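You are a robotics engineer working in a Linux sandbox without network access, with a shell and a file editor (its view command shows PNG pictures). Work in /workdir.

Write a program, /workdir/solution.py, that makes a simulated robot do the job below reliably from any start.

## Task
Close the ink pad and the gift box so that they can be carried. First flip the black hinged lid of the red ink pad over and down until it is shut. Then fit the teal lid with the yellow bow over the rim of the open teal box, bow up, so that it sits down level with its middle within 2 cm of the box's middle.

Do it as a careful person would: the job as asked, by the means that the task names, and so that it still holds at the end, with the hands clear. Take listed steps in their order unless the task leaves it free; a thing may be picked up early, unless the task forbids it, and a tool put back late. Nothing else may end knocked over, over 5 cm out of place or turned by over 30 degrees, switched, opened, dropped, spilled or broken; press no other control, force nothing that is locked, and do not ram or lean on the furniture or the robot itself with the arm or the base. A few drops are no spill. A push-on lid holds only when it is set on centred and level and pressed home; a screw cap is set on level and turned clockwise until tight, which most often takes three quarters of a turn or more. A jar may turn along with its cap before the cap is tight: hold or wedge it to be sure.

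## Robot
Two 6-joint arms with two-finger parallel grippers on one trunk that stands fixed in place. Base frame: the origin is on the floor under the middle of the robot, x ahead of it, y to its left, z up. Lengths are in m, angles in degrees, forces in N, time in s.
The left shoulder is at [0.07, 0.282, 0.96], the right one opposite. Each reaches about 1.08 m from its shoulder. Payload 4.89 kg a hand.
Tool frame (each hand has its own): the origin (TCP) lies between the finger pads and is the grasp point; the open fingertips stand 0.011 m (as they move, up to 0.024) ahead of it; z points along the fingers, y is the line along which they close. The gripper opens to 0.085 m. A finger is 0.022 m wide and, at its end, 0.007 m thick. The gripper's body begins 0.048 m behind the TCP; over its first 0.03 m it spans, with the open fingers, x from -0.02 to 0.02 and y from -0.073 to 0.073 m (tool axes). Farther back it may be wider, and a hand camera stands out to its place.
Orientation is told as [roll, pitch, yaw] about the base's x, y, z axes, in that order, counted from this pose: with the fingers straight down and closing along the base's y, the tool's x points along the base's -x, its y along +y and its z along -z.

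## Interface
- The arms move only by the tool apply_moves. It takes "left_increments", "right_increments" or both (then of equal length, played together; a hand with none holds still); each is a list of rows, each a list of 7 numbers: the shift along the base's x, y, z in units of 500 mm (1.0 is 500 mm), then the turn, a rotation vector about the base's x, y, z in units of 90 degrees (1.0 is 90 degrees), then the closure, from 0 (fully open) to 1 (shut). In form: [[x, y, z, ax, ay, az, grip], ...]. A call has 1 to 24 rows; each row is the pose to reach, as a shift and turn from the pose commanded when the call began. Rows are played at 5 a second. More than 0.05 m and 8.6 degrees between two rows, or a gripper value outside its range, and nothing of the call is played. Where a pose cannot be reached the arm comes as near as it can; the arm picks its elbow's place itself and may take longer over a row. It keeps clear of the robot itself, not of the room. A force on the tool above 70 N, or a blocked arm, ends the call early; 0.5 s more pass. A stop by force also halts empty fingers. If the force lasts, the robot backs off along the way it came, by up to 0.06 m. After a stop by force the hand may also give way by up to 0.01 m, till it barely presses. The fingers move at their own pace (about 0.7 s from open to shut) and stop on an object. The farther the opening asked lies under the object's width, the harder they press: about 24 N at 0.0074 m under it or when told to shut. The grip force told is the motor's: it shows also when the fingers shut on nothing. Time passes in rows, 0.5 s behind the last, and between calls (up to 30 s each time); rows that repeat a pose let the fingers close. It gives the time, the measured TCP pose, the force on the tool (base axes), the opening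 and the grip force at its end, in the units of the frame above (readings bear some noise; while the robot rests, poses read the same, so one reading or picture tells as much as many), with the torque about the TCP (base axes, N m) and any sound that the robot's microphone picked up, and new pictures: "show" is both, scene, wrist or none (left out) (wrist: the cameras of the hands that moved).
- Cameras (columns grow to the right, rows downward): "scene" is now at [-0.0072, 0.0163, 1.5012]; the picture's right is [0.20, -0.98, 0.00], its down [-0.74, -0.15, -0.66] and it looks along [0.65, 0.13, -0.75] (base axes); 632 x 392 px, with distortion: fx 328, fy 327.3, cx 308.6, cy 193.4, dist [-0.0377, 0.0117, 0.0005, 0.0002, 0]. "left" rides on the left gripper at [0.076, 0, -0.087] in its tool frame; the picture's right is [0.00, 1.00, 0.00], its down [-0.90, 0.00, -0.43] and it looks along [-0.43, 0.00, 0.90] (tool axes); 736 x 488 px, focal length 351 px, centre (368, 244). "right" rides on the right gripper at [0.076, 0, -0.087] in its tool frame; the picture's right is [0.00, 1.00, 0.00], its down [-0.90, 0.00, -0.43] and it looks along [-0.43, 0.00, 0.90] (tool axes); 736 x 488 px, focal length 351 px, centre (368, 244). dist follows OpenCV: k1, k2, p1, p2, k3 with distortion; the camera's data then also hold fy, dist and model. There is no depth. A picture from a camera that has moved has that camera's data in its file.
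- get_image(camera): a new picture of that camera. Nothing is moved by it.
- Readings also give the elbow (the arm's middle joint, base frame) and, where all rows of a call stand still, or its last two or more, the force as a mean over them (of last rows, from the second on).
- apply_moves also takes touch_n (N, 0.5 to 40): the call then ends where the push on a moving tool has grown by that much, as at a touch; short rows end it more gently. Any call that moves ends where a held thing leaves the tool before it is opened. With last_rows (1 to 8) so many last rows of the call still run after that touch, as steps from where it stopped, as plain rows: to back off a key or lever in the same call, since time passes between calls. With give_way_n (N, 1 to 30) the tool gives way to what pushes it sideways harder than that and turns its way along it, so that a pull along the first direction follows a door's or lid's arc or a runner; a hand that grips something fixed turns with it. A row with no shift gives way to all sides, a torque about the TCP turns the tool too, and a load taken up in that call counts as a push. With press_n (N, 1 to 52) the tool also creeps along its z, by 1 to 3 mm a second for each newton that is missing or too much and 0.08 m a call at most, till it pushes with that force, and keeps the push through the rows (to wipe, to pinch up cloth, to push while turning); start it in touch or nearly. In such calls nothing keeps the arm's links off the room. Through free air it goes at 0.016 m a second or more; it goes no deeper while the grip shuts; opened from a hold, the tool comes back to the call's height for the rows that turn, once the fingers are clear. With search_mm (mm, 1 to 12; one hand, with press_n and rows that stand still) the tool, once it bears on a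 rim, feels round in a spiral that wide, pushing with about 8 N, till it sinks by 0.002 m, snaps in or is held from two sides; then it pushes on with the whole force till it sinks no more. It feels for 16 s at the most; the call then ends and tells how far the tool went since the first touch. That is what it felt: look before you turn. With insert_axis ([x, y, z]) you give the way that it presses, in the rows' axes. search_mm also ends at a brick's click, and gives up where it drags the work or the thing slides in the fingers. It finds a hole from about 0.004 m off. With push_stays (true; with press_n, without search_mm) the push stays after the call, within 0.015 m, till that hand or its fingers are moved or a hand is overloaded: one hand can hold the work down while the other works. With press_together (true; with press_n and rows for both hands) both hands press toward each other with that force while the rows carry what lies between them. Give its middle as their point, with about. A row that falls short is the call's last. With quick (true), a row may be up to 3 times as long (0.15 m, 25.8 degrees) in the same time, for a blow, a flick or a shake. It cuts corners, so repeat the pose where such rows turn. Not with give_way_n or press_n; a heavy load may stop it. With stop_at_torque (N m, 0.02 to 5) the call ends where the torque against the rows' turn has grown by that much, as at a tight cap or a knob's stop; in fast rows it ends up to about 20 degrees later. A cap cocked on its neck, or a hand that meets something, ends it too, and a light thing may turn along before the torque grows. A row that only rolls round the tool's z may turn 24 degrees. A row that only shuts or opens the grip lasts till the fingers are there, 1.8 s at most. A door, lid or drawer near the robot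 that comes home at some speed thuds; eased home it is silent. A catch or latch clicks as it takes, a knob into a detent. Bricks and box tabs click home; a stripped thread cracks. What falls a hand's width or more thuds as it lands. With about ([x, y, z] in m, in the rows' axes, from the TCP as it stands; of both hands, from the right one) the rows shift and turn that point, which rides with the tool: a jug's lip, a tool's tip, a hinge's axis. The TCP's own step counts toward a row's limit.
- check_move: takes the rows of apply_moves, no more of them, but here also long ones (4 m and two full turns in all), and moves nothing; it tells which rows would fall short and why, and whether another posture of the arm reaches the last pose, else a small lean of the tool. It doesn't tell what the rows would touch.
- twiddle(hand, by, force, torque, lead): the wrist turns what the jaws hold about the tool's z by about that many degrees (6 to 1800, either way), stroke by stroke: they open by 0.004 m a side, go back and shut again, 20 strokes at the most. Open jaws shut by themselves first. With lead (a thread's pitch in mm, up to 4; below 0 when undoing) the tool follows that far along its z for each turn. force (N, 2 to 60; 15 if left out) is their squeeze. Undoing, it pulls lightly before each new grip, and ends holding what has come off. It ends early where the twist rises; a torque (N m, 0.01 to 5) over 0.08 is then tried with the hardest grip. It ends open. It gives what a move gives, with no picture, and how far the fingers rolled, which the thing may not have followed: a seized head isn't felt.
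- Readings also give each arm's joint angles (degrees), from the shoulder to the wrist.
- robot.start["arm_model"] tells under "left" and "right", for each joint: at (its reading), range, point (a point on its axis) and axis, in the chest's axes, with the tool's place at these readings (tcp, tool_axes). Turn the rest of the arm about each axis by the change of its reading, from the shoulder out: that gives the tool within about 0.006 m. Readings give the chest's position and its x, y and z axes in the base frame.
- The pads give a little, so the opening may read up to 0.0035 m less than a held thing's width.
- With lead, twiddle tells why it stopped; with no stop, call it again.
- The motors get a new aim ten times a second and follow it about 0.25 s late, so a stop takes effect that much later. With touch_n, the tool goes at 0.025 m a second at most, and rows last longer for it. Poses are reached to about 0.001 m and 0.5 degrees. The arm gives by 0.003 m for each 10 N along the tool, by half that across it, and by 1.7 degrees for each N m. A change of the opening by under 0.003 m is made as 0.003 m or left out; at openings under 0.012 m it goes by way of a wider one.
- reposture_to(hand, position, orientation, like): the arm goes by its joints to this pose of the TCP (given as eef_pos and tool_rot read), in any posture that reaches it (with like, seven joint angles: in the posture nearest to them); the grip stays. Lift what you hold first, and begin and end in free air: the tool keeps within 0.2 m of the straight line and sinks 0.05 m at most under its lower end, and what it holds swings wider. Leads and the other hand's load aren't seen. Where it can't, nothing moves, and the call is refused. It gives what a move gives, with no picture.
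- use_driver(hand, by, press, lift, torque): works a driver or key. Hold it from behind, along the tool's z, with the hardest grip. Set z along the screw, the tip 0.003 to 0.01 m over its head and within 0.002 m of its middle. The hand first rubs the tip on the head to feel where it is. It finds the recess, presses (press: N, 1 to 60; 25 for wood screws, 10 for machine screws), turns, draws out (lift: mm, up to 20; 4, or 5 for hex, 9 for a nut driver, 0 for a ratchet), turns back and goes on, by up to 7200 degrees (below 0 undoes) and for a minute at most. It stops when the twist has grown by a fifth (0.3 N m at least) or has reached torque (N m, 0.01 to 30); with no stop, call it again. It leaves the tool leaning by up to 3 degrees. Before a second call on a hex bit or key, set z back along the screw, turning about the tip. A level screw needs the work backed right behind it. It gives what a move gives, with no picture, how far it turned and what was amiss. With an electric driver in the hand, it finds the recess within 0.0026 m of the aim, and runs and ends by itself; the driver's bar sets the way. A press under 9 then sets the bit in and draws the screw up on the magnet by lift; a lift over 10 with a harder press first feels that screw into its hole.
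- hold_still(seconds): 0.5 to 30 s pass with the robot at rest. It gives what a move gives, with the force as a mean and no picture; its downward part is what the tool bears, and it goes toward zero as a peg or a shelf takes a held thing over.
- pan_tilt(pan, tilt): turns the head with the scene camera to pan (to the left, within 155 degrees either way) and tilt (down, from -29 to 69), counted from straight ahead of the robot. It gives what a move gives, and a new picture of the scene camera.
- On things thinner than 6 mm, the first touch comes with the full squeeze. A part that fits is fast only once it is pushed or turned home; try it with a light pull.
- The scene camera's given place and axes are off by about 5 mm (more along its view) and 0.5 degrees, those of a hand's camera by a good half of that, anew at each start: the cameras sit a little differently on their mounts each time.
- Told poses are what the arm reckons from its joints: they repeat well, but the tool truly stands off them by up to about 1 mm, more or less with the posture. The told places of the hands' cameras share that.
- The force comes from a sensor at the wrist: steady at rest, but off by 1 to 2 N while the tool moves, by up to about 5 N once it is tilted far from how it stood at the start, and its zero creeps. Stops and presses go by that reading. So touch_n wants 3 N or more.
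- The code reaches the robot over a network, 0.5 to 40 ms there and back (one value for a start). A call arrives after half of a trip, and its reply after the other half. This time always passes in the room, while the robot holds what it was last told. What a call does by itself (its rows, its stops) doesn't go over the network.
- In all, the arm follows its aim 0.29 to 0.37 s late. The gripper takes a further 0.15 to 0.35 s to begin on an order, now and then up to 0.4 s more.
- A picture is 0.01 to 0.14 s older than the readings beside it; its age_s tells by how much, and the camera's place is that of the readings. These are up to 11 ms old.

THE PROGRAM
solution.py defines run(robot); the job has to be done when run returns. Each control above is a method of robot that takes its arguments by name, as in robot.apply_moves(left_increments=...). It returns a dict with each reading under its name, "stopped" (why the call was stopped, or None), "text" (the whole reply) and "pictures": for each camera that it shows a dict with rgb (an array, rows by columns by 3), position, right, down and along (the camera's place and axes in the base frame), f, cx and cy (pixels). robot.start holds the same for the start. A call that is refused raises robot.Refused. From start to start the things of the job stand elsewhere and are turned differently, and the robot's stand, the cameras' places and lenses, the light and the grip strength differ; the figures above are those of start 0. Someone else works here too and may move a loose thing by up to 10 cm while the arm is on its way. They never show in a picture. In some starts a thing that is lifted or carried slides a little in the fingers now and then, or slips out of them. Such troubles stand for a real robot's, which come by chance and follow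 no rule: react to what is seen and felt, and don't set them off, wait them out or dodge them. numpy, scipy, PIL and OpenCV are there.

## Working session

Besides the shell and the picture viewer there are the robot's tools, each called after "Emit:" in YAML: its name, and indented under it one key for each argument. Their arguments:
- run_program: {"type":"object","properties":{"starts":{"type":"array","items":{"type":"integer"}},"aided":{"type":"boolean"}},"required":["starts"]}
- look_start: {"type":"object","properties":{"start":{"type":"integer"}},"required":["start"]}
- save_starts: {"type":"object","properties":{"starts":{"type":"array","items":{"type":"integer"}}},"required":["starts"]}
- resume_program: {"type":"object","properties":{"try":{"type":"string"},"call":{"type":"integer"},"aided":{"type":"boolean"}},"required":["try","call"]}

Start 0 reads:
time: 0.0
left_eef_pos: [0.6429, 0.3281, 1.0184]
left_tool_rot: [0.0, 0.0, 0.0]
left_force: [0.0, 0.0, 0.0]
left_ft_torque: [0.0, 0.0, 0.0]
left_grip_width: 0.0853
left_grip_force: 0.0
left_joint angles: [-4.2, 13.5, 0.0, 93.2, 106.7, 90.0, -4.2]
left_elbow: [0.1603, 0.4199, 1.3729]
right_eef_pos: [0.5243, -0.1977, 1.0441]
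right_tool_rot: [0.0, 0.0, -0.1]
right_force: [0.0, 0.0, 0.0]
right_ft_torque: [0.0, 0.0, 0.0]
right_grip_width: 0.0853
right_grip_force: 0.0
right_joint angles: [10.5, 2.4, 0.0, 102.2, 104.6, 90.0, 10.5]
right_elbow: [0.0759, -0.41, 1.3851]
chest position: [0.0, 0.0001, 0.9601]
chest axes: [[1.0, -0.0002, 0.0], [0.0002, 1.0, 0.0], [0.0, 0.0, 1.0]]
head pan, tilt: [11.7, 48.7]
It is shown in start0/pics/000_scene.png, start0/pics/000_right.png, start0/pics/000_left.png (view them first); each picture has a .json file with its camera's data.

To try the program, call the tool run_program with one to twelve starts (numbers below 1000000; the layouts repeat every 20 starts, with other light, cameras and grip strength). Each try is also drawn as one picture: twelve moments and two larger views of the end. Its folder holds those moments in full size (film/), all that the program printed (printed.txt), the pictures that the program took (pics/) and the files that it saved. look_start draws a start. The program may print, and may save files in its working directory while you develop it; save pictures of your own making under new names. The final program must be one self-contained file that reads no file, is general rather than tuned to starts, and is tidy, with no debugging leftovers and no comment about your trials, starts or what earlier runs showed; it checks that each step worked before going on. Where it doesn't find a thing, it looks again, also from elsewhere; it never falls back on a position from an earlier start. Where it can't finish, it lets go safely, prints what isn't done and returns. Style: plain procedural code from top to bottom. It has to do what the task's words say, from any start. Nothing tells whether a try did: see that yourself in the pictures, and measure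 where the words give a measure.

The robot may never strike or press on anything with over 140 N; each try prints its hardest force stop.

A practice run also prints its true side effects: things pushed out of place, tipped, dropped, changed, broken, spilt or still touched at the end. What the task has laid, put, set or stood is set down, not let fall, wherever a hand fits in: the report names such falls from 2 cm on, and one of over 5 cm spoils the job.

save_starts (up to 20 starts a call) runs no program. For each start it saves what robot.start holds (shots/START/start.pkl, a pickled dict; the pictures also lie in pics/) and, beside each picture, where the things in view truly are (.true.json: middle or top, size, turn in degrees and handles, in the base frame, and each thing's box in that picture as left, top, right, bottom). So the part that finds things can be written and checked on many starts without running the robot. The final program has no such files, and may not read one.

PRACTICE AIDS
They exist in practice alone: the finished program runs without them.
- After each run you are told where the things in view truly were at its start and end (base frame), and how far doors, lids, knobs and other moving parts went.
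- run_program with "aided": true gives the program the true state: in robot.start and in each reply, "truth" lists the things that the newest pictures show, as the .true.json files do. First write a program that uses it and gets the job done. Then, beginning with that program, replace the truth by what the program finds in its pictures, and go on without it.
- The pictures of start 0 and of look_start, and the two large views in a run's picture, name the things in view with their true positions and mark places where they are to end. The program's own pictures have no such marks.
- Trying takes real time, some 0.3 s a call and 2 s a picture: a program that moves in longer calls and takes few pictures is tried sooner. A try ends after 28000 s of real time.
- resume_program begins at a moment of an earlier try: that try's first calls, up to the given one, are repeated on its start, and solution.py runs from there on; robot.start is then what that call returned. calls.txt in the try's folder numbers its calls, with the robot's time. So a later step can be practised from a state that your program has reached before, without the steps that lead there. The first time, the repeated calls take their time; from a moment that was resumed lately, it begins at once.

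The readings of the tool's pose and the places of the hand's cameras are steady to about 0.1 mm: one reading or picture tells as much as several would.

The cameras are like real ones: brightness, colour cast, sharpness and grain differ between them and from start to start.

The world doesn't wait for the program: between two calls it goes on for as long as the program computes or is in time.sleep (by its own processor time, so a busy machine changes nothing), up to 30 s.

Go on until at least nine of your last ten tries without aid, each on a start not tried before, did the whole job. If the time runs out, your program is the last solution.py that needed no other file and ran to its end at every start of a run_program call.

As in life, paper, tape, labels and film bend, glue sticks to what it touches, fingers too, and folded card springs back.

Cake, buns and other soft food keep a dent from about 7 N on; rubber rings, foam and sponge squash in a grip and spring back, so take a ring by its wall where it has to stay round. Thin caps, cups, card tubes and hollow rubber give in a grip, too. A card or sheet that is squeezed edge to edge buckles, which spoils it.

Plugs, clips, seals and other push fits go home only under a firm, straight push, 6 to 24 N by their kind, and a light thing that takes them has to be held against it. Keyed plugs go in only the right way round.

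```bash
cd /workdir && ls -laR . | head -50 && cat start0/pics/*.json; nproc; python3 -c "import cv2, scipy, numpy; print(cv2.__version__, scipy.__version__, numpy.__version__)"
```

```text
.:
total 16
drwxr-xr-x  4 agent agent 4096 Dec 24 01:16 .
drwxr-xr-x 22 root  root  4096 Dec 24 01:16 ..
drwxr-xr-x  2 agent agent 4096 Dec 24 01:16 pics
drwxr-xr-x  3 agent agent 4096 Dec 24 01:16 start0

./pics:
total 8
drwxr-xr-x 2 agent agent 4096 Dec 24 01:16 .
drwxr-xr-x 4 agent agent 4096 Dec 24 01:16 ..

./start0:
total 12
drwxr-xr-x 3 agent agent 4096 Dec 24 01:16 .
drwxr-xr-x 4 agent agent 4096 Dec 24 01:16 ..
drwxr-xr-x 2 agent agent 4096 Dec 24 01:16 pics

./start0/pics:
total 1324
drwxr-xr-x 2 agent agent   4096 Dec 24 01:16 .
drwxr-xr-x 3 agent agent   4096 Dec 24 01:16 ..
-rw-r--r-- 1 agent agent    193 Jan  1  1970 000_left.json
-rw-r--r-- 1 agent agent 508015 Jan  1  1970 000_left.png
-rw-r--r-- 1 agent agent    197 Jan  1  1970 000_right.json
-rw-r--r-- 1 agent agent 423402 Jan  1  1970 000_right.png
-rw-r--r-- 1 agent agent    276 Jan  1  1970 000_scene.json
-rw-r--r-- 1 agent agent 394385 Jan  1  1970 000_scene.png
{"position": [0.5668, 0.328, 1.1064], "right": [0.0003, 1.0, 0.0001], "down": [0.903, -0.0003, 0.4295], "along": [0.4295, -0.0001, -0.903], "f": 351.1, "cx": 368.0, "cy": 244.0, "age_s": 0.115}{"position": [0.4478, -0.198, 1.1312], "right": [0.0011, 1.0, -0.0005], "down": [0.9028, -0.0008, 0.4299], "along": [0.4299, -0.0009, -0.9028], "f": 351.1, "cx": 368.0, "cy": 244.0, "age_s": 0.111}{"position": [-0.0072, 0.0163, 1.5012], "right": [0.2018, -0.9794, 0.0], "down": [-0.7361, -0.1517, -0.6596], "along": [0.646, 0.1331, -0.7516], "f": 328.0, "cx": 308.6, "cy": 193.4, "fy": 327.3, "dist": [-0.0377, 0.0117, 0.0005, 0.0002, 0], "model": "radial", "age_s": 0.103}2
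4.12.0 1.16.1 2.3.5
```

View /workdir/start0/pics/000_scene.png

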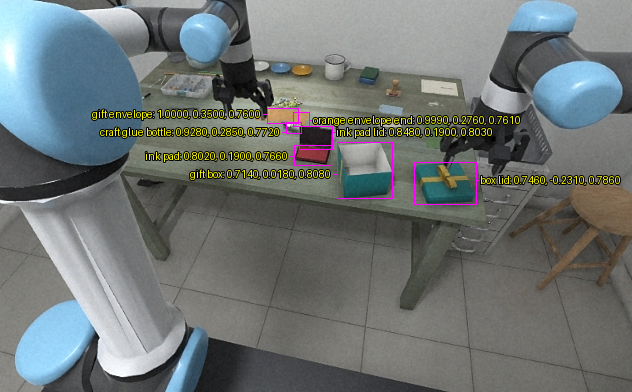

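View /workdir/start0/pics/000_right.png

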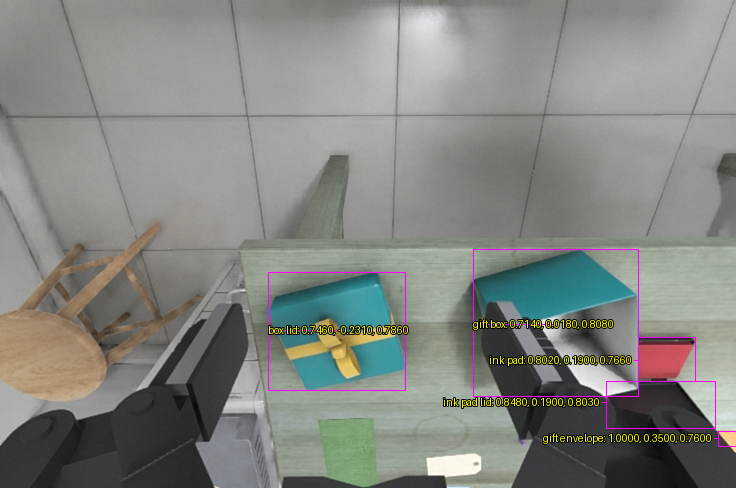

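View /workdir/start0/pics/000_left.png

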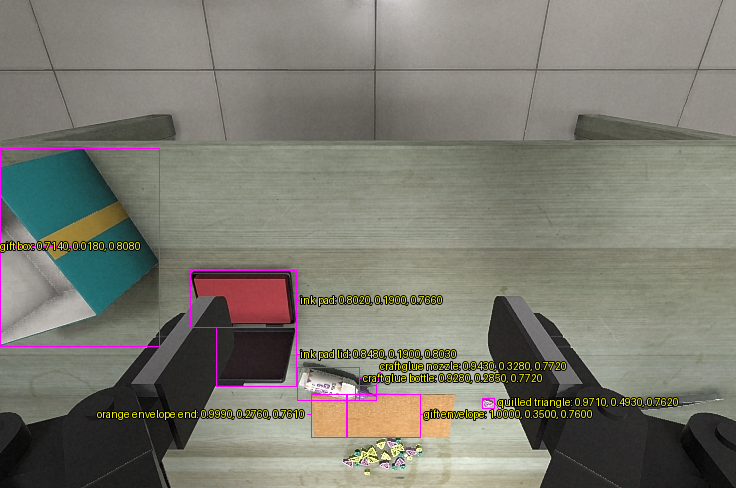

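Emit:
save_starts:
  starts: [0,1,2,3,4,5,6,7,8,9,10,11,12,13,14,15,16,17,18,19]

```text
shots/0: start.pkl, pics/000_scene.true.json, pics/000_right.true.json, pics/000_left.true.json
shots/1: start.pkl, pics/000_scene.true.json, pics/000_right.true.json, pics/000_left.true.json
shots/2: start.pkl, pics/000_scene.true.json, pics/000_right.true.json, pics/000_left.true.json
shots/3: start.pkl, pics/000_scene.true.json, pics/000_right.true.json, pics/000_left.true.json
shots/4: start.pkl, pics/000_scene.true.json, pics/000_right.true.json, pics/000_left.true.json
shots/5: start.pkl, pics/000_scene.true.json, pics/000_right.true.json, pics/000_left.true.json
shots/6: start.pkl, pics/000_scene.true.json, pics/000_right.true.json, pics/000_left.true.json
shots/7: start.pkl, pics/000_scene.true.json, pics/000_right.true.json, pics/000_left.true.json
shots/8: start.pkl, pics/000_scene.true.json, pics/000_right.true.json, pics/000_left.true.json
shots/9: start.pkl, pics/000_scene.true.json, pics/000_right.true.json, pics/000_left.true.json
shots/10: start.pkl, pics/000_scene.true.json, pics/000_right.true.json, pics/000_left.true.json
shots/11: start.pkl, pics/000_scene.true.json, pics/000_right.true.json, pics/000_left.true.json
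shots/12: start.pkl, pics/000_scene.true.json, pics/000_right.true.json, pics/000_left.true.json
shots/13: start.pkl, pics/000_scene.true.json, pics/000_right.true.json, pics/000_left.true.json
shots/14: start.pkl, pics/000_scene.true.json, pics/000_right.true.json, pics/000_left.true.json
shots/15: start.pkl, pics/000_scene.true.json, pics/000_right.true.json, pics/000_left.true.json
shots/16: start.pkl, pics/000_scene.true.json, pics/000_right.true.json, pics/000_left.true.json
shots/17: start.pkl, pics/000_scene.true.json, pics/000_right.true.json, pics/000_left.true.json
shots/18: start.pkl, pics/000_scene.true.json, pics/000_right.true.json, pics/000_left.true.json
shots/19: start.pkl, pics/000_scene.true.json, pics/000_right.true.json, pics/000_left.true.json
```

```bash
cd /workdir && ls -R shots/0 && cat shots/0/pics/000_scene.true.json && echo && cat shots/0/pics/000_left.true.json && python3 -c "
import pickle
d=pickle.load(open('shots/0/start.pkl','rb'))
for k,v in d.items():
    if k=='pictures':
        for c,p in v.items(): print(c,{a:(b if a!='rgb' else b.shape) for a,b in p.items()})
    else: print(k,repr(v))
"
```

```text
shots/0:
pics
start.pkl

shots/0/pics:
000_left.json
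000_left.png
000_left.true.json
000_right.json
000_right.png
000_right.true.json
000_scene.json
000_scene.png
000_scene.true.json
{"time_s": 0.0, "things": [{"name": "ink pad lid", "centre": [0.848, 0.19, 0.803], "handles": [[0.851, 0.19, 0.842]], "moves": "turns", "axis": [0.0, 1.0, 0.0], "pivot": [0.837, 0.19, 0.768], "now": 100.3, "shut_open": [0.0, 180.0], "box": [299, 126, 332, 149]}, {"name": "box lid", "centre": [0.746, -0.231, 0.786], "size": [0.139, 0.139, 0.052], "yaw": 16.0, "tilt": 0, "foot_top_z": [0.76, 0.812], "box": [414, 162, 476, 204]}, {"name": "gift box", "centre": [0.714, 0.018, 0.808], "size": [0.131, 0.131, 0.097], "yaw": -162.0, "tilt": 0, "foot_top_z": [0.76, 0.857], "box": [337, 142, 392, 198]}, {"name": "ink pad", "centre": [0.802, 0.19, 0.766], "size": [0.11, 0.074, 0.012], "yaw": -90.0, "tilt": 0, "foot_top_z": [0.76, 0.772], "box": [294, 145, 331, 165]}, {"name": "craft glue bottle", "centre": [0.928, 0.285, 0.772], "size": [0.025, 0.025, 0.086], "yaw": -20.0, "tilt": 90, "foot_top_z": [0.758, 0.786], "box": [286, 122, 301, 133]}, {"name": "craft glue nozzle", "centre": [0.943, 0.328, 0.772], "size": [0.017, 0.017, 0.026], "yaw": -20.0, "tilt": 90, "foot_top_z": [0.763, 0.782]}, {"name": "gift envelope", "centre": [1.0, 0.35, 0.76], "size": [0.195, 0.086, 0.001], "yaw": -91.0, "tilt": 0, "foot_top_z": [0.76, 0.761], "box": [267, 108, 298, 123]}, {"name": "orange envelope end", "centre": [0.999, 0.276, 0.761], "moves": "turns", "axis": [1.0, -0.01, 0.0], "pivot": [0.999, 0.3, 0.761], "now": -0.6, "shut_open": [0.0, 70.0], "box": [293, 112, 309, 126]}, {"name": "quilled triangle", "centre": [0.971, 0.493, 0.762], "size": [0.015, 0.014, 0.005], "yaw": -90.0, "tilt": 0, "foot_top_z": [0.76, 0.765]}]}
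{"time_s": 0.0, "things": [{"name": "ink pad lid", "centre": [0.848, 0.19, 0.803], "handles": [[0.851, 0.19, 0.842]], "moves": "turns", "axis": [0.0, 1.0, 0.0], "pivot": [0.837, 0.19, 0.768], "now": 100.3, "shut_open": [0.0, 180.0], "box": [216, 327, 296, 386]}, {"name": "box lid", "centre": [0.746, -0.231, 0.786], "size": [0.139, 0.139, 0.052], "yaw": 16.0, "tilt": 0, "foot_top_z": [0.76, 0.812]}, {"name": "gift box", "centre": [0.714, 0.018, 0.808], "size": [0.131, 0.131, 0.097], "yaw": -162.0, "tilt": 0, "foot_top_z": [0.76, 0.857], "box": [0, 148, 159, 346]}, {"name": "ink pad", "centre": [0.802, 0.19, 0.766], "size": [0.11, 0.074, 0.012], "yaw": -90.0, "tilt": 0, "foot_top_z": [0.76, 0.772], "box": [190, 270, 296, 327]}, {"name": "craft glue bottle", "centre": [0.928, 0.285, 0.772], "size": [0.025, 0.025, 0.086], "yaw": -20.0, "tilt": 90, "foot_top_z": [0.758, 0.786], "box": [297, 367, 359, 400]}, {"name": "craft glue nozzle", "centre": [0.943, 0.328, 0.772], "size": [0.017, 0.017, 0.026], "yaw": -20.0, "tilt": 90, "foot_top_z": [0.763, 0.782], "box": [355, 385, 376, 400]}, {"name": "gift envelope", "centre": [1.0, 0.35, 0.76], "size": [0.195, 0.086, 0.001], "yaw": -91.0, "tilt": 0, "foot_top_z": [0.76, 0.761], "box": [346, 394, 420, 437]}, {"name": "orange envelope end", "centre": [0.999, 0.276, 0.761], "moves": "turns", "axis": [1.0, -0.01, 0.0], "pivot": [0.999, 0.3, 0.761], "now": -0.6, "shut_open": [0.0, 70.0], "box": [311, 394, 347, 437]}, {"name": "quilled triangle", "centre": [0.971, 0.493, 0.762], "size": [0.015, 0.014, 0.005], "yaw": -90.0, "tilt": 0, "foot_top_z": [0.76, 0.765], "box": [482, 398, 494, 408]}]}stopped None
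text 'time: 0.0\nleft_eef_pos: [0.6429, 0.3281, 1.0184]\nleft_tool_rot: [0.0, 0.0, 0.0]\nleft_force: [0.0, 0.0, 0.0]\nleft_ft_torque: [0.0, 0.0, 0.0]\nleft_grip_width: 0.0853\nleft_grip_force: 0.0\nleft_joint angles: [-4.2, 13.5, 0.0, 93.2, 106.7, 90.0, -4.2]\nleft_elbow: [0.1603, 0.4199, 1.3729]\nright_eef_pos: [0.5243, -0.1977, 1.0441]\nright_tool_rot: [0.0, 0.0, -0.1]\nright_force: [0.0, 0.0, 0.0]\nright_ft_torque: [0.0, 0.0, 0.0]\nright_grip_width: 0.0853\nright_grip_force: 0.0\nright_joint angles: [10.5, 2.4, 0.0, 102.2, 104.6, 90.0, 10.5]\nright_elbow: [0.0759, -0.41, 1.3851]\nchest position: [0.0, 0.0001, 0.9601]\nchest axes: [[1.0, -0.0002, 0.0], [0.0002, 1.0, 0.0], [0.0, 0.0, 1.0]]\nhead pan, tilt: [11.7, 48.7]'
time 0.0
left_eef_pos [0.6429, 0.3281, 1.0184]
left_tool_rot [0.0, 0.0, 0.0]
left_force [0.0, 0.0, 0.0]
left_ft_torque [0.0, 0.0, 0.0]
left_grip_width 0.0853
left_grip_force 0.0
left_joint angles [-4.2, 13.5, 0.0, 93.2, 106.7, 90.0, -4.2]
left_elbow [0.1603, 0.4199, 1.3729]
right_eef_pos [0.5243, -0.1977, 1.0441]
right_tool_rot [0.0, 0.0, -0.1]
right_force [0.0, 0.0, 0.0]
right_ft_torque [0.0, 0.0, 0.0]
right_grip_width 0.0853
right_grip_force 0.0
right_joint angles [10.5, 2.4, 0.0, 102.2, 104.6, 90.0, 10.5]
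right_elbow [0.0759, -0.41, 1.3851]
chest position [0.0, 0.0001, 0.9601]
chest axes [[1.0, -0.0002, 0.0], [0.0002, 1.0, 0.0], [0.0, 0.0, 1.0]]
head pan, tilt [11.7, 48.7]
scene {'position': array([-0.0072,  0.0163,  1.5012]), 'right': array([ 0.2018, -0.9794,  0.    ]), 'down': array([-0.7361, -0.1517, -0.6596]), 'along': array([ 0.646 ,  0.1331, -0.7516]), 'f': 328.0, 'cx': 308.6, 'cy': 193.4, 'fy': 327.3, 'dist': array([-0.0377,  0.0117,  0.0005,  0.0002,  0.    ]), 'model': 'radial', 'age_s': 0.103, 'rgb': (392, 632, 3)}
right {'position': array([ 0.4478, -0.198 ,  1.1312]), 'right': array([ 1.1e-03,  1.0e+00, -5.0e-04]), 'down': array([ 9.028e-01, -8.000e-04,  4.299e-01]), 'along': array([ 4.299e-01, -9.000e-04, -9.028e-01]), 'f': 351.1, 'cx': 368.0, 'cy': 244.0, 'age_s': 0.111, 'rgb': (488, 736, 3)}
left {'position': array([0.5668, 0.328 , 1.1064]), 'right': array([3.e-04, 1.e+00, 1.e-04]), 'down': array([ 9.030e-01, -3.000e-04,  4.295e-01]), 'along': array([ 4.295e-01, -1.000e-04, -9.030e-01]), 'f': 351.1, 'cx': 368.0, 'cy': 244.0, 'age_s': 0.115, 'rgb': (488, 736, 3)}
arm_model {'left': {'at': [-4.18, 13.5, 0.0, 93.2, 106.67, 90.02, -4.2], 'range': [[-170.0, 170.0], [-95.0, 112.0], [0.0, 0.0], [2.0, 164.0], [-66.0, 273.0], [-170.0, 170.0], [-175.0, 175.0]], 'point': [[0.06, 0.42, 0.0], [0.0701, 0.2824, 0.0], [0.0701, 0.2824, 0.0], [0.1595, 0.4203, 0.4133], [0.5339, 0.4476, 0.3006], [0.5432, 0.321, 0.3006], [0.6429, 0.3283, 0.2006]], 'axis': [[0.0, 0.0, -1.0], [-0.0729, 0.9973, 0.0], [0.0, 0.0, 0.0], [-0.0729, 0.9973, 0.0], [0.0729, -0.9973, 0.0], [0.9973, 0.0729, -0.0005], [0.0005, -0.0004, 1.0]], 'slides': [False, False, False, False, False, False, False], 'tcp': [0.6428, 0.3284, 0.0585], 'tool_axes': [[-1.0, 0.0003, 0.0005], [0.0003, 1.0, 0.0004], [-0.0005, 0.0004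, -1.0]]}, 'right': {'at': [10.5, 2.37, 0.0, 102.19, 104.56, 90.0, 10.55], 'range': [[-170.0, 170.0], [-95.0, 112.0], [0.0, 0.0], [2.0, 164.0], [-66.0, 273.0], [-170.0, 170.0], [-175.0, 175.0]], 'point': [[0.06, -0.42, 0.0], [0.0349, -0.2843, 0.0], [0.0349, -0.2843, 0.0], [0.076, -0.4099, 0.4246], [0.4491, -0.3408, 0.326], [0.4259, -0.2159, 0.326], [0.5242, -0.1977, 0.226]], 'axis': [[0.0, 0.0, 1.0], [-0.1823, 0.9832, 0.0], [0.0, 0.0, 0.0], [-0.1823, 0.9832, 0.0], [0.1823, -0.9832, 0.0], [-0.9832, -0.1823, 0.0001], [-0.0001, -0.0001, -1.0]], 'slides': [False, False, False, False, False, False, False], 'tcp': [0.5242, -0.1977, 0.084], 'tool_axes': [[-1.0, 0.0008, 0.0001], [0.0008, 1.0, -0.0001], [-0.0001, -0.0001, -1.0]]}}
```

```bash
cd /workdir && cat > tab.py <<'E'
import pickle,json,sys
for s in (map(int,sys.argv[1:]) if len(sys.argv)>1 else range(20)):
    d=pickle.load(open(f'shots/{s}/start.pkl','rb'))
    T={}
    for c in ['scene','left','right']:
        for t in json.load(open(f'shots/{s}/pics/000_{c}.true.json'))['things']: T[t['name']]=t
    print('==',s,'L',d['left_eef_pos'],d['left_tool_rot'],'R',d['right_eef_pos'],d['right_tool_rot'],'chest',d['chest position'],d['chest axes'][0],d['head pan, tilt'], [ (c,p['rgb'].shape[:2],p['f'],p.get('dist') is not None) for c,p in d['pictures'].items()])
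    for n in ['ink pad','box lid','gift box']:
        t=T.get(n); print('  ',n,t and (t['centre'],t['size'],t['yaw'],t['tilt'],t['foot_top_z']))
    t=T.get('ink pad lid'); print('   padlid',t and (t['centre'],t['handles'],t['axis'],t['pivot'],t['now']))
    print('   others',[(n,t['centre'][:2]) for n,t in T.items() if n not in ['ink pad','box lid','gift box','ink pad lid']])
E
python3 tab.py
python3 -c "
from PIL import Image
for k in range(4):
    W=Image.new('RGB',(632*2,392*3))
    for i in range(6):
        s=k*6+i
        if s<20: W.paste(Image.open(f'shots/{s}/pics/000_scene.png'),(632*(i%2),392*(i//2)))
    W.save(f'/tmp/m{k}.png')
"
```

```text
== 0 L [0.6429, 0.3281, 1.0184] [0.0, 0.0, 0.0] R [0.5243, -0.1977, 1.0441] [0.0, 0.0, -0.1] chest [0.0, 0.0001, 0.9601] [1.0, -0.0002, 0.0] [11.7, 48.7] [('scene', (392, 632), 328.0, True), ('right', (488, 736), 351.1, False), ('left', (488, 736), 351.1, False)]
   ink pad ([0.802, 0.19, 0.766], [0.11, 0.074, 0.012], -90.0, 0, [0.76, 0.772])
   box lid ([0.746, -0.231, 0.786], [0.139, 0.139, 0.052], 16.0, 0, [0.76, 0.812])
   gift box ([0.714, 0.018, 0.808], [0.131, 0.131, 0.097], -162.0, 0, [0.76, 0.857])
   padlid ([0.848, 0.19, 0.803], [[0.851, 0.19, 0.842]], [0.0, 1.0, 0.0], [0.837, 0.19, 0.768], 100.3)
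   others [('craft glue bottle', [0.928, 0.285]), ('craft glue nozzle', [0.943, 0.328]), ('gift envelope', [1.0, 0.35]), ('orange envelope end', [0.999, 0.276]), ('quilled triangle', [0.971, 0.493])]
== 1 L [0.6289, 0.2185, 1.0797] [0.0, 0.0, 0.0] R [0.5593, -0.2625, 1.0597] [0.0, 0.0, 0.0] chest [-0.0, 0.0001, 0.9599] [1.0, -0.0002, 0.0] [-16.1, 35.5] [('scene', (392, 632), 316.9, True), ('right', (488, 736), 351.1, False), ('left', (488, 736), 351.1, False)]
   ink pad ([0.802, 0.14, 0.766], [0.11, 0.074, 0.012], -90.0, 0, [0.76, 0.772])
   box lid ([0.731, -0.306, 0.786], [0.139, 0.139, 0.052], -79.0, 0, [0.76, 0.812])
   gift box ([0.736, -0.099, 0.808], [0.131, 0.131, 0.097], -10.0, 0, [0.76, 0.857])
   padlid ([0.848, 0.14, 0.803], [[0.851, 0.14, 0.842]], [0.0, 1.0, 0.0], [0.837, 0.14, 0.768], 100.3)
   others [('craft glue bottle', [0.928, 0.235]), ('craft glue nozzle', [0.943, 0.278])]
== 2 L [0.6353, 0.4053, 1.1043] [0.0, 0.0, 0.0] R [0.5434, -0.1366, 1.0736] [0.0, -0.1, 0.0] chest [-0.0001, 0.0, 0.9599] [1.0, -0.0002, 0.0] [-16.5, 46.1] [('scene', (392, 632), 333.3, True), ('right', (488, 736), 351.1, False), ('left', (488, 736), 351.1, False)]
   ink pad None
   box lid ([0.807, -0.192, 0.786], [0.139, 0.139, 0.052], 56.0, 0, [0.76, 0.812])
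   gift box ([0.797, 0.038, 0.808], [0.131, 0.131, 0.097], -92.0, 0, [0.76, 0.857])
   padlid ([0.898, 0.19, 0.803], [[0.901, 0.19, 0.842]], [0.0, 1.0, 0.0], [0.887, 0.19, 0.768], 100.3)
   others []
== 3 L [0.503, 0.2469, 1.1218] [0.0, 0.0, 0.0] R [0.5636, -0.2263, 1.0407] [0.0, 0.0, 0.0] chest [0.0001, 0.0, 0.96] [1.0, -0.0002, 0.0] [-16.3, 49.9] [('scene', (392, 632), 283.8, True), ('right', (488, 736), 351.1, False), ('left', (488, 736), 351.1, False)]
   ink pad None
   box lid ([0.758, -0.232, 0.786], [0.139, 0.139, 0.052], 99.0, 0, [0.76, 0.812])
   gift box ([0.861, -0.029, 0.808], [0.131, 0.131, 0.097], 93.0, 0, [0.76, 0.857])
   padlid ([0.898, 0.19, 0.803], [[0.901, 0.19, 0.842]], [0.0, 1.0, 0.0], [0.887, 0.19, 0.768], 100.3)
   others []
== 4 L [0.6044, 0.3378, 1.0912] [0.0, 0.0, 0.0] R [0.5388, -0.155, 1.0239] [0.0, 0.0, 0.0] chest [0.0, -0.0001, 0.96] [1.0, -0.0002, 0.0] [4.4, 36.8] [('scene', (392, 632), 293.8, True), ('right', (488, 736), 351.1, False), ('left', (488, 736), 351.1, False)]
   ink pad ([0.802, 0.14, 0.766], [0.11, 0.074, 0.012], -90.0, 0, [0.76, 0.772])
   box lid ([0.765, -0.283, 0.786], [0.139, 0.139, 0.052], -26.0, 0, [0.76, 0.812])
   gift box ([0.821, -0.047, 0.808], [0.131, 0.131, 0.097], 168.0, 0, [0.76, 0.857])
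   padlid ([0.848, 0.14, 0.803], [[0.851, 0.14, 0.842]], [0.0, 1.0, 0.0], [0.837, 0.14, 0.768], 100.3)
   others []
== 5 L [0.6513, 0.2915, 1.083] [0.0, 0.0, 0.0] R [0.6602, -0.2405, 1.0155] [-0.1, 0.1, 0.0] chest [-0.0001, -0.0001, 0.9599] [1.0, -0.0002, 0.0] [8.4, 42.4] [('scene', (392, 632), 311.5, True), ('right', (488, 736), 351.1, False), ('left', (488, 736), 351.1, False)]
   ink pad ([0.802, 0.19, 0.766], [0.11, 0.074, 0.012], -90.0, 0, [0.76, 0.772])
   box lid ([0.769, -0.242, 0.786], [0.139, 0.139, 0.052], -23.0, 0, [0.76, 0.812])
   gift box ([0.987, 0.15, 0.808], [0.131, 0.131, 0.097], 82.0, 0, [0.76, 0.857])
   padlid ([0.848, 0.19, 0.803], [[0.851, 0.19, 0.842]], [0.0, 1.0, 0.0], [0.837, 0.19, 0.768], 100.3)
   others [('green envelope end', [0.946, -0.229]), ('craft glue bottle', [0.928, 0.285]), ('craft glue nozzle', [0.943, 0.328]), ('gift envelope', [1.02, -0.225])]
== 6 L [0.6445, 0.3471, 1.0561] [0.0, 0.0, 0.0] R [0.516, -0.2186, 1.1063] [0.0, 0.0, 0.0] chest [-0.0, 0.0, 0.9599] [1.0, -0.0002, 0.0] [-8.7, 44.8] [('scene', (392, 632), 257.7, True), ('right', (488, 736), 351.1, False), ('left', (488, 736), 351.1, False)]
   ink pad ([0.852, 0.19, 0.766], [0.11, 0.074, 0.012], -90.0, 0, [0.76, 0.772])
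   box lid ([0.756, -0.281, 0.786], [0.139, 0.139, 0.052], -23.0, 0, [0.76, 0.812])
   gift box ([0.858, -0.05, 0.808], [0.131, 0.131, 0.097], -9.0, 0, [0.76, 0.857])
   padlid ([0.898, 0.19, 0.803], [[0.901, 0.19, 0.842]], [0.0, 1.0, 0.0], [0.887, 0.19, 0.768], 100.3)
   others [('craft glue bottle', [0.978, 0.285]), ('craft glue nozzle', [0.993, 0.328])]
== 7 L [0.5637, 0.3483, 1.0889] [0.0, 0.0, 0.1] R [0.5484, -0.1124, 1.12] [0.0, 0.0, 0.1] chest [0.0, -0.0, 0.96] [1.0, 0.0, 0.0] [-14.0, 33.2] [('scene', (392, 632), 342.2, True), ('right', (488, 736), 351.1, False), ('left', (488, 736), 351.1, False)]
   ink pad ([0.852, 0.24, 0.766], [0.11, 0.074, 0.012], -90.0, 0, [0.76, 0.772])
   box lid ([0.789, -0.217, 0.786], [0.139, 0.139, 0.052], 159.0, 0, [0.76, 0.812])
   gift box ([0.847, 0.009, 0.808], [0.131, 0.131, 0.097], 140.0, 0, [0.76, 0.857])
   padlid ([0.898, 0.24, 0.803], [[0.901, 0.24, 0.842]], [0.0, 1.0, 0.0], [0.887, 0.24, 0.768], 100.3)
   others []
== 8 L [0.6204, 0.2689, 1.098] [0.0, 0.0, 0.0] R [0.5478, -0.1177, 1.1222] [0.0, 0.0, 0.0] chest [-0.0, -0.0001, 0.96] [1.0, 0.0, 0.0] [13.8, 48.7] [('scene', (392, 632), 292.5, True), ('right', (488, 736), 351.1, False), ('left', (488, 736), 351.1, False)]
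   ink pad ([0.852, 0.19, 0.766], [0.11, 0.074, 0.012], -90.0, 0, [0.76, 0.772])
   box lid ([0.755, -0.166, 0.786], [0.139, 0.139, 0.052], -95.0, 0, [0.76, 0.812])
   gift box ([0.788, 0.03, 0.808], [0.131, 0.131, 0.097], 172.0, 0, [0.76, 0.857])
   padlid ([0.898, 0.19, 0.803], [[0.901, 0.19, 0.842]], [0.0, 1.0, 0.0], [0.887, 0.19, 0.768], 100.3)
   others []
== 9 L [0.5585, 0.3427, 1.0201] [0.0, 0.0, 0.1] R [0.5404, -0.1471, 1.1181] [0.0, 0.1, 0.0] chest [-0.0, -0.0, 0.9599] [1.0, 0.0, 0.0] [4.4, 53.5] [('scene', (392, 632), 322.7, True), ('right', (488, 736), 351.1, False), ('left', (488, 736), 351.1, False)]
   ink pad ([0.802, 0.24, 0.766], [0.11, 0.074, 0.012], -90.0, 0, [0.76, 0.772])
   box lid ([0.697, -0.231, 0.786], [0.139, 0.139, 0.052], 97.0, 0, [0.76, 0.812])
   gift box ([0.792, 0.051, 0.808], [0.131, 0.131, 0.097], 56.0, 0, [0.76, 0.857])
   padlid ([0.848, 0.24, 0.803], [[0.851, 0.24, 0.842]], [0.0, 1.0, 0.0], [0.837, 0.24, 0.768], 100.3)
   others [('craft glue bottle', [0.928, 0.335])]
== 10 L [0.6781, 0.412, 1.0722] [0.0, 0.0, 0.0] R [0.5295, -0.1849, 1.121] [0.0, -0.1, -0.1] chest [-0.0, 0.0001, 0.9598] [1.0, -0.0002, 0.0] [-12.2, 42.8] [('scene', (392, 632), 267.0, True), ('right', (488, 736), 351.1, False), ('left', (488, 736), 351.1, False)]
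   ink pad ([0.852, 0.24, 0.766], [0.11, 0.074, 0.012], -90.0, 0, [0.76, 0.772])
   box lid ([0.848, -0.148, 0.786], [0.139, 0.139, 0.052], 133.0, 0, [0.76, 0.812])
   gift box ([0.896, 0.07, 0.808], [0.131, 0.131, 0.097], 120.0, 0, [0.76, 0.857])
   padlid ([0.898, 0.24, 0.803], [[0.901, 0.24, 0.842]], [0.0, 1.0, 0.0], [0.887, 0.24, 0.768], 100.3)
   others [('craft glue bottle', [0.978, 0.335]), ('craft glue nozzle', [0.994, 0.378])]
== 11 L [0.6065, 0.3423, 1.0175] [0.0, 0.1, 0.0] R [0.5421, -0.141, 1.1017] [0.1, 0.0, 0.0] chest [-0.0, -0.0001, 0.96] [1.0, -0.0002, 0.0] [-2.4, 45.6] [('scene', (392, 632), 259.8, True), ('right', (488, 736), 351.1, False), ('left', (488, 736), 351.1, False)]
   ink pad ([0.852, 0.19, 0.766], [0.11, 0.074, 0.012], -90.0, 0, [0.76, 0.772])
   box lid ([0.84, -0.253, 0.786], [0.139, 0.139, 0.052], -136.0, 0, [0.76, 0.812])
   gift box ([0.838, 0.015, 0.808], [0.131, 0.131, 0.097], 50.0, 0, [0.76, 0.857])
   padlid ([0.898, 0.19, 0.803], [[0.901, 0.19, 0.842]], [0.0, 1.0, 0.0], [0.887, 0.19, 0.768], 100.3)
   others [('craft glue bottle', [0.978, 0.285])]
== 12 L [0.6886, 0.286, 1.0155] [0.0, 0.0, 0.0] R [0.5824, -0.1868, 1.0693] [0.0, 0.0, 0.0] chest [0.0, 0.0001, 0.9601] [1.0, -0.0002, 0.0] [-3.2, 35.2] [('scene', (392, 632), 326.4, True), ('right', (488, 736), 351.1, False), ('left', (488, 736), 351.1, False)]
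   ink pad ([0.802, 0.19, 0.766], [0.11, 0.074, 0.012], -90.0, 0, [0.76, 0.772])
   box lid ([0.729, -0.211, 0.786], [0.139, 0.139, 0.052], -168.0, 0, [0.76, 0.812])
   gift box ([0.908, -0.058, 0.808], [0.131, 0.131, 0.097], 179.0, 0, [0.76, 0.857])
   padlid ([0.848, 0.19, 0.803], [[0.851, 0.19, 0.842]], [0.0, 1.0, 0.0], [0.837, 0.19, 0.768], 100.3)
   others [('craft glue bottle', [0.928, 0.285]), ('craft glue nozzle', [0.943, 0.328]), ('orange envelope end', [1.001, 0.424]), ('gift envelope', [1.0, 0.35]), ('quilled coil', [1.048, 0.374])]
== 13 L [0.5448, 0.2624, 1.0364] [0.0, 0.0, 0.0] R [0.541, -0.1465, 1.0658] [0.0, 0.0, 0.0] chest [-0.0, -0.0, 0.96] [1.0, -0.0002, 0.0] [7.2, 48.0] [('scene', (392, 632), 282.8, True), ('right', (488, 736), 351.1, False), ('left', (488, 736), 351.1, False)]
   ink pad ([0.852, 0.19, 0.766], [0.11, 0.074, 0.012], -90.0, 0, [0.76, 0.772])
   box lid ([0.799, -0.225, 0.786], [0.139, 0.139, 0.052], -60.0, 0, [0.76, 0.812])
   gift box ([0.84, -0.022, 0.808], [0.131, 0.131, 0.097], 138.0, 0, [0.76, 0.857])
   padlid ([0.898, 0.19, 0.803], [[0.901, 0.19, 0.842]], [0.0, 1.0, 0.0], [0.887, 0.19, 0.768], 100.3)
   others []
== 14 L [0.533, 0.174, 1.0713] [0.0, 0.0, 0.0] R [0.5268, -0.1922, 1.0391] [0.0, 0.1, -0.2] chest [-0.0, -0.0, 0.96] [1.0, -0.0002, 0.0] [1.7, 35.0] [('scene', (392, 632), 281.8, True), ('right', (488, 736), 351.1, False), ('left', (488, 736), 351.1, False)]
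   ink pad ([0.802, 0.14, 0.766], [0.11, 0.074, 0.012], -90.0, 0, [0.76, 0.772])
   box lid ([0.788, -0.325, 0.786], [0.139, 0.139, 0.052], -72.0, 0, [0.76, 0.812])
   gift box ([0.694, -0.072, 0.808], [0.131, 0.131, 0.097], -15.0, 0, [0.76, 0.857])
   padlid ([0.848, 0.14, 0.803], [[0.851, 0.14, 0.842]], [0.0, 1.0, 0.0], [0.837, 0.14, 0.768], 100.3)
   others []
== 15 L [0.5738, 0.2568, 1.0405] [0.0, 0.0, 0.0] R [0.5901, -0.1496, 1.095] [0.0, 0.1, -0.1] chest [0.0, -0.0, 0.96] [1.0, -0.0002, 0.0] [-11.3, 48.6] [('scene', (392, 632), 262.5, True), ('right', (488, 736), 351.1, False), ('left', (488, 736), 351.1, False)]
   ink pad ([0.852, 0.19, 0.766], [0.11, 0.074, 0.012], -90.0, 0, [0.76, 0.772])
   box lid ([0.874, -0.24, 0.786], [0.139, 0.139, 0.052], -152.0, 0, [0.76, 0.812])
   gift box ([0.826, 0.003, 0.808], [0.131, 0.131, 0.097], -135.0, 0, [0.76, 0.857])
   padlid ([0.898, 0.19, 0.803], [[0.901, 0.19, 0.842]], [0.0, 1.0, 0.0], [0.887, 0.19, 0.768], 100.3)
   others []
== 16 L [0.6028, 0.3737, 1.0898] [0.0, 0.0, 0.0] R [0.684, -0.2963, 1.0572] [-0.1, 0.1, -0.1] chest [0.0002, 0.0, 0.96] [1.0, -0.0002, 0.0] [2.6, 45.4] [('scene', (392, 632), 276.9, True), ('right', (488, 736), 351.1, False), ('left', (488, 736), 351.1, False)]
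   ink pad ([0.852, 0.19, 0.766], [0.11, 0.074, 0.012], -90.0, 0, [0.76, 0.772])
   box lid ([0.875, -0.27, 0.786], [0.139, 0.139, 0.052], 2.0, 0, [0.76, 0.812])
   gift box ([0.833, 0.011, 0.808], [0.131, 0.131, 0.097], -113.0, 0, [0.76, 0.857])
   padlid ([0.898, 0.19, 0.803], [[0.901, 0.19, 0.842]], [0.0, 1.0, 0.0], [0.887, 0.19, 0.768], 100.3)
   others [('green envelope end', [0.996, -0.229])]
== 17 L [0.6039, 0.3016, 1.1014] [-0.1, 0.0, 0.0] R [0.5757, -0.18, 1.0744] [0.0, 0.0, 0.0] chest [-0.0, 0.0001, 0.9599] [1.0, -0.0002, 0.0] [7.6, 35.9] [('scene', (392, 632), 315.9, True), ('right', (488, 736), 351.1, False), ('left', (488, 736), 351.1, False)]
   ink pad ([0.802, 0.24, 0.766], [0.11, 0.074, 0.012], -90.0, 0, [0.76, 0.772])
   box lid ([0.778, -0.21, 0.786], [0.139, 0.139, 0.052], -163.0, 0, [0.76, 0.812])
   gift box ([0.76, -0.015, 0.808], [0.131, 0.131, 0.097], 3.0, 0, [0.76, 0.857])
   padlid ([0.848, 0.24, 0.803], [[0.851, 0.24, 0.842]], [0.0, 1.0, 0.0], [0.837, 0.24, 0.768], 100.3)
   others []
== 18 L [0.4989, 0.2556, 1.0806] [0.0, -0.1, 0.0] R [0.5407, -0.1465, 1.1228] [0.0, 0.0, 0.0] chest [0.0002, 0.0002, 0.96] [1.0, 0.0, 0.0] [-1.7, 50.4] [('scene', (392, 632), 253.5, True), ('right', (488, 736), 351.1, False), ('left', (488, 736), 351.1, False)]
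   ink pad ([0.802, 0.24, 0.766], [0.11, 0.074, 0.012], -90.0, 0, [0.76, 0.772])
   box lid ([0.78, -0.224, 0.786], [0.139, 0.139, 0.052], 42.0, 0, [0.76, 0.812])
   gift box ([0.729, -0.015, 0.808], [0.131, 0.131, 0.097], 9.0, 0, [0.76, 0.857])
   padlid ([0.848, 0.24, 0.803], [[0.851, 0.24, 0.842]], [0.0, 1.0, 0.0], [0.837, 0.24, 0.768], 100.3)
   others []
== 19 L [0.5184, 0.2143, 1.0832] [0.0, 0.0, 0.0] R [0.6766, -0.2756, 1.0361] [0.0, 0.0, 0.0] chest [-0.0, 0.0001, 0.9599] [1.0, -0.0002, 0.0] [13.8, 53.4] [('scene', (392, 632), 273.9, True), ('right', (488, 736), 351.1, False), ('left', (488, 736), 351.1, False)]
   ink pad ([0.802, 0.19, 0.766], [0.11, 0.074, 0.012], -90.0, 0, [0.76, 0.772])
   box lid ([0.685, -0.149, 0.786], [0.139, 0.139, 0.052], 89.0, 0, [0.76, 0.812])
   gift box ([0.874, -0.055, 0.808], [0.131, 0.131, 0.097], 17.0, 0, [0.76, 0.857])
   padlid ([0.848, 0.19, 0.803], [[0.851, 0.19, 0.842]], [0.0, 1.0, 0.0], [0.837, 0.19, 0.768], 100.3)
   others [('green envelope end', [0.946, -0.229]), ('gift envelope', [1.02, -0.225])]
```

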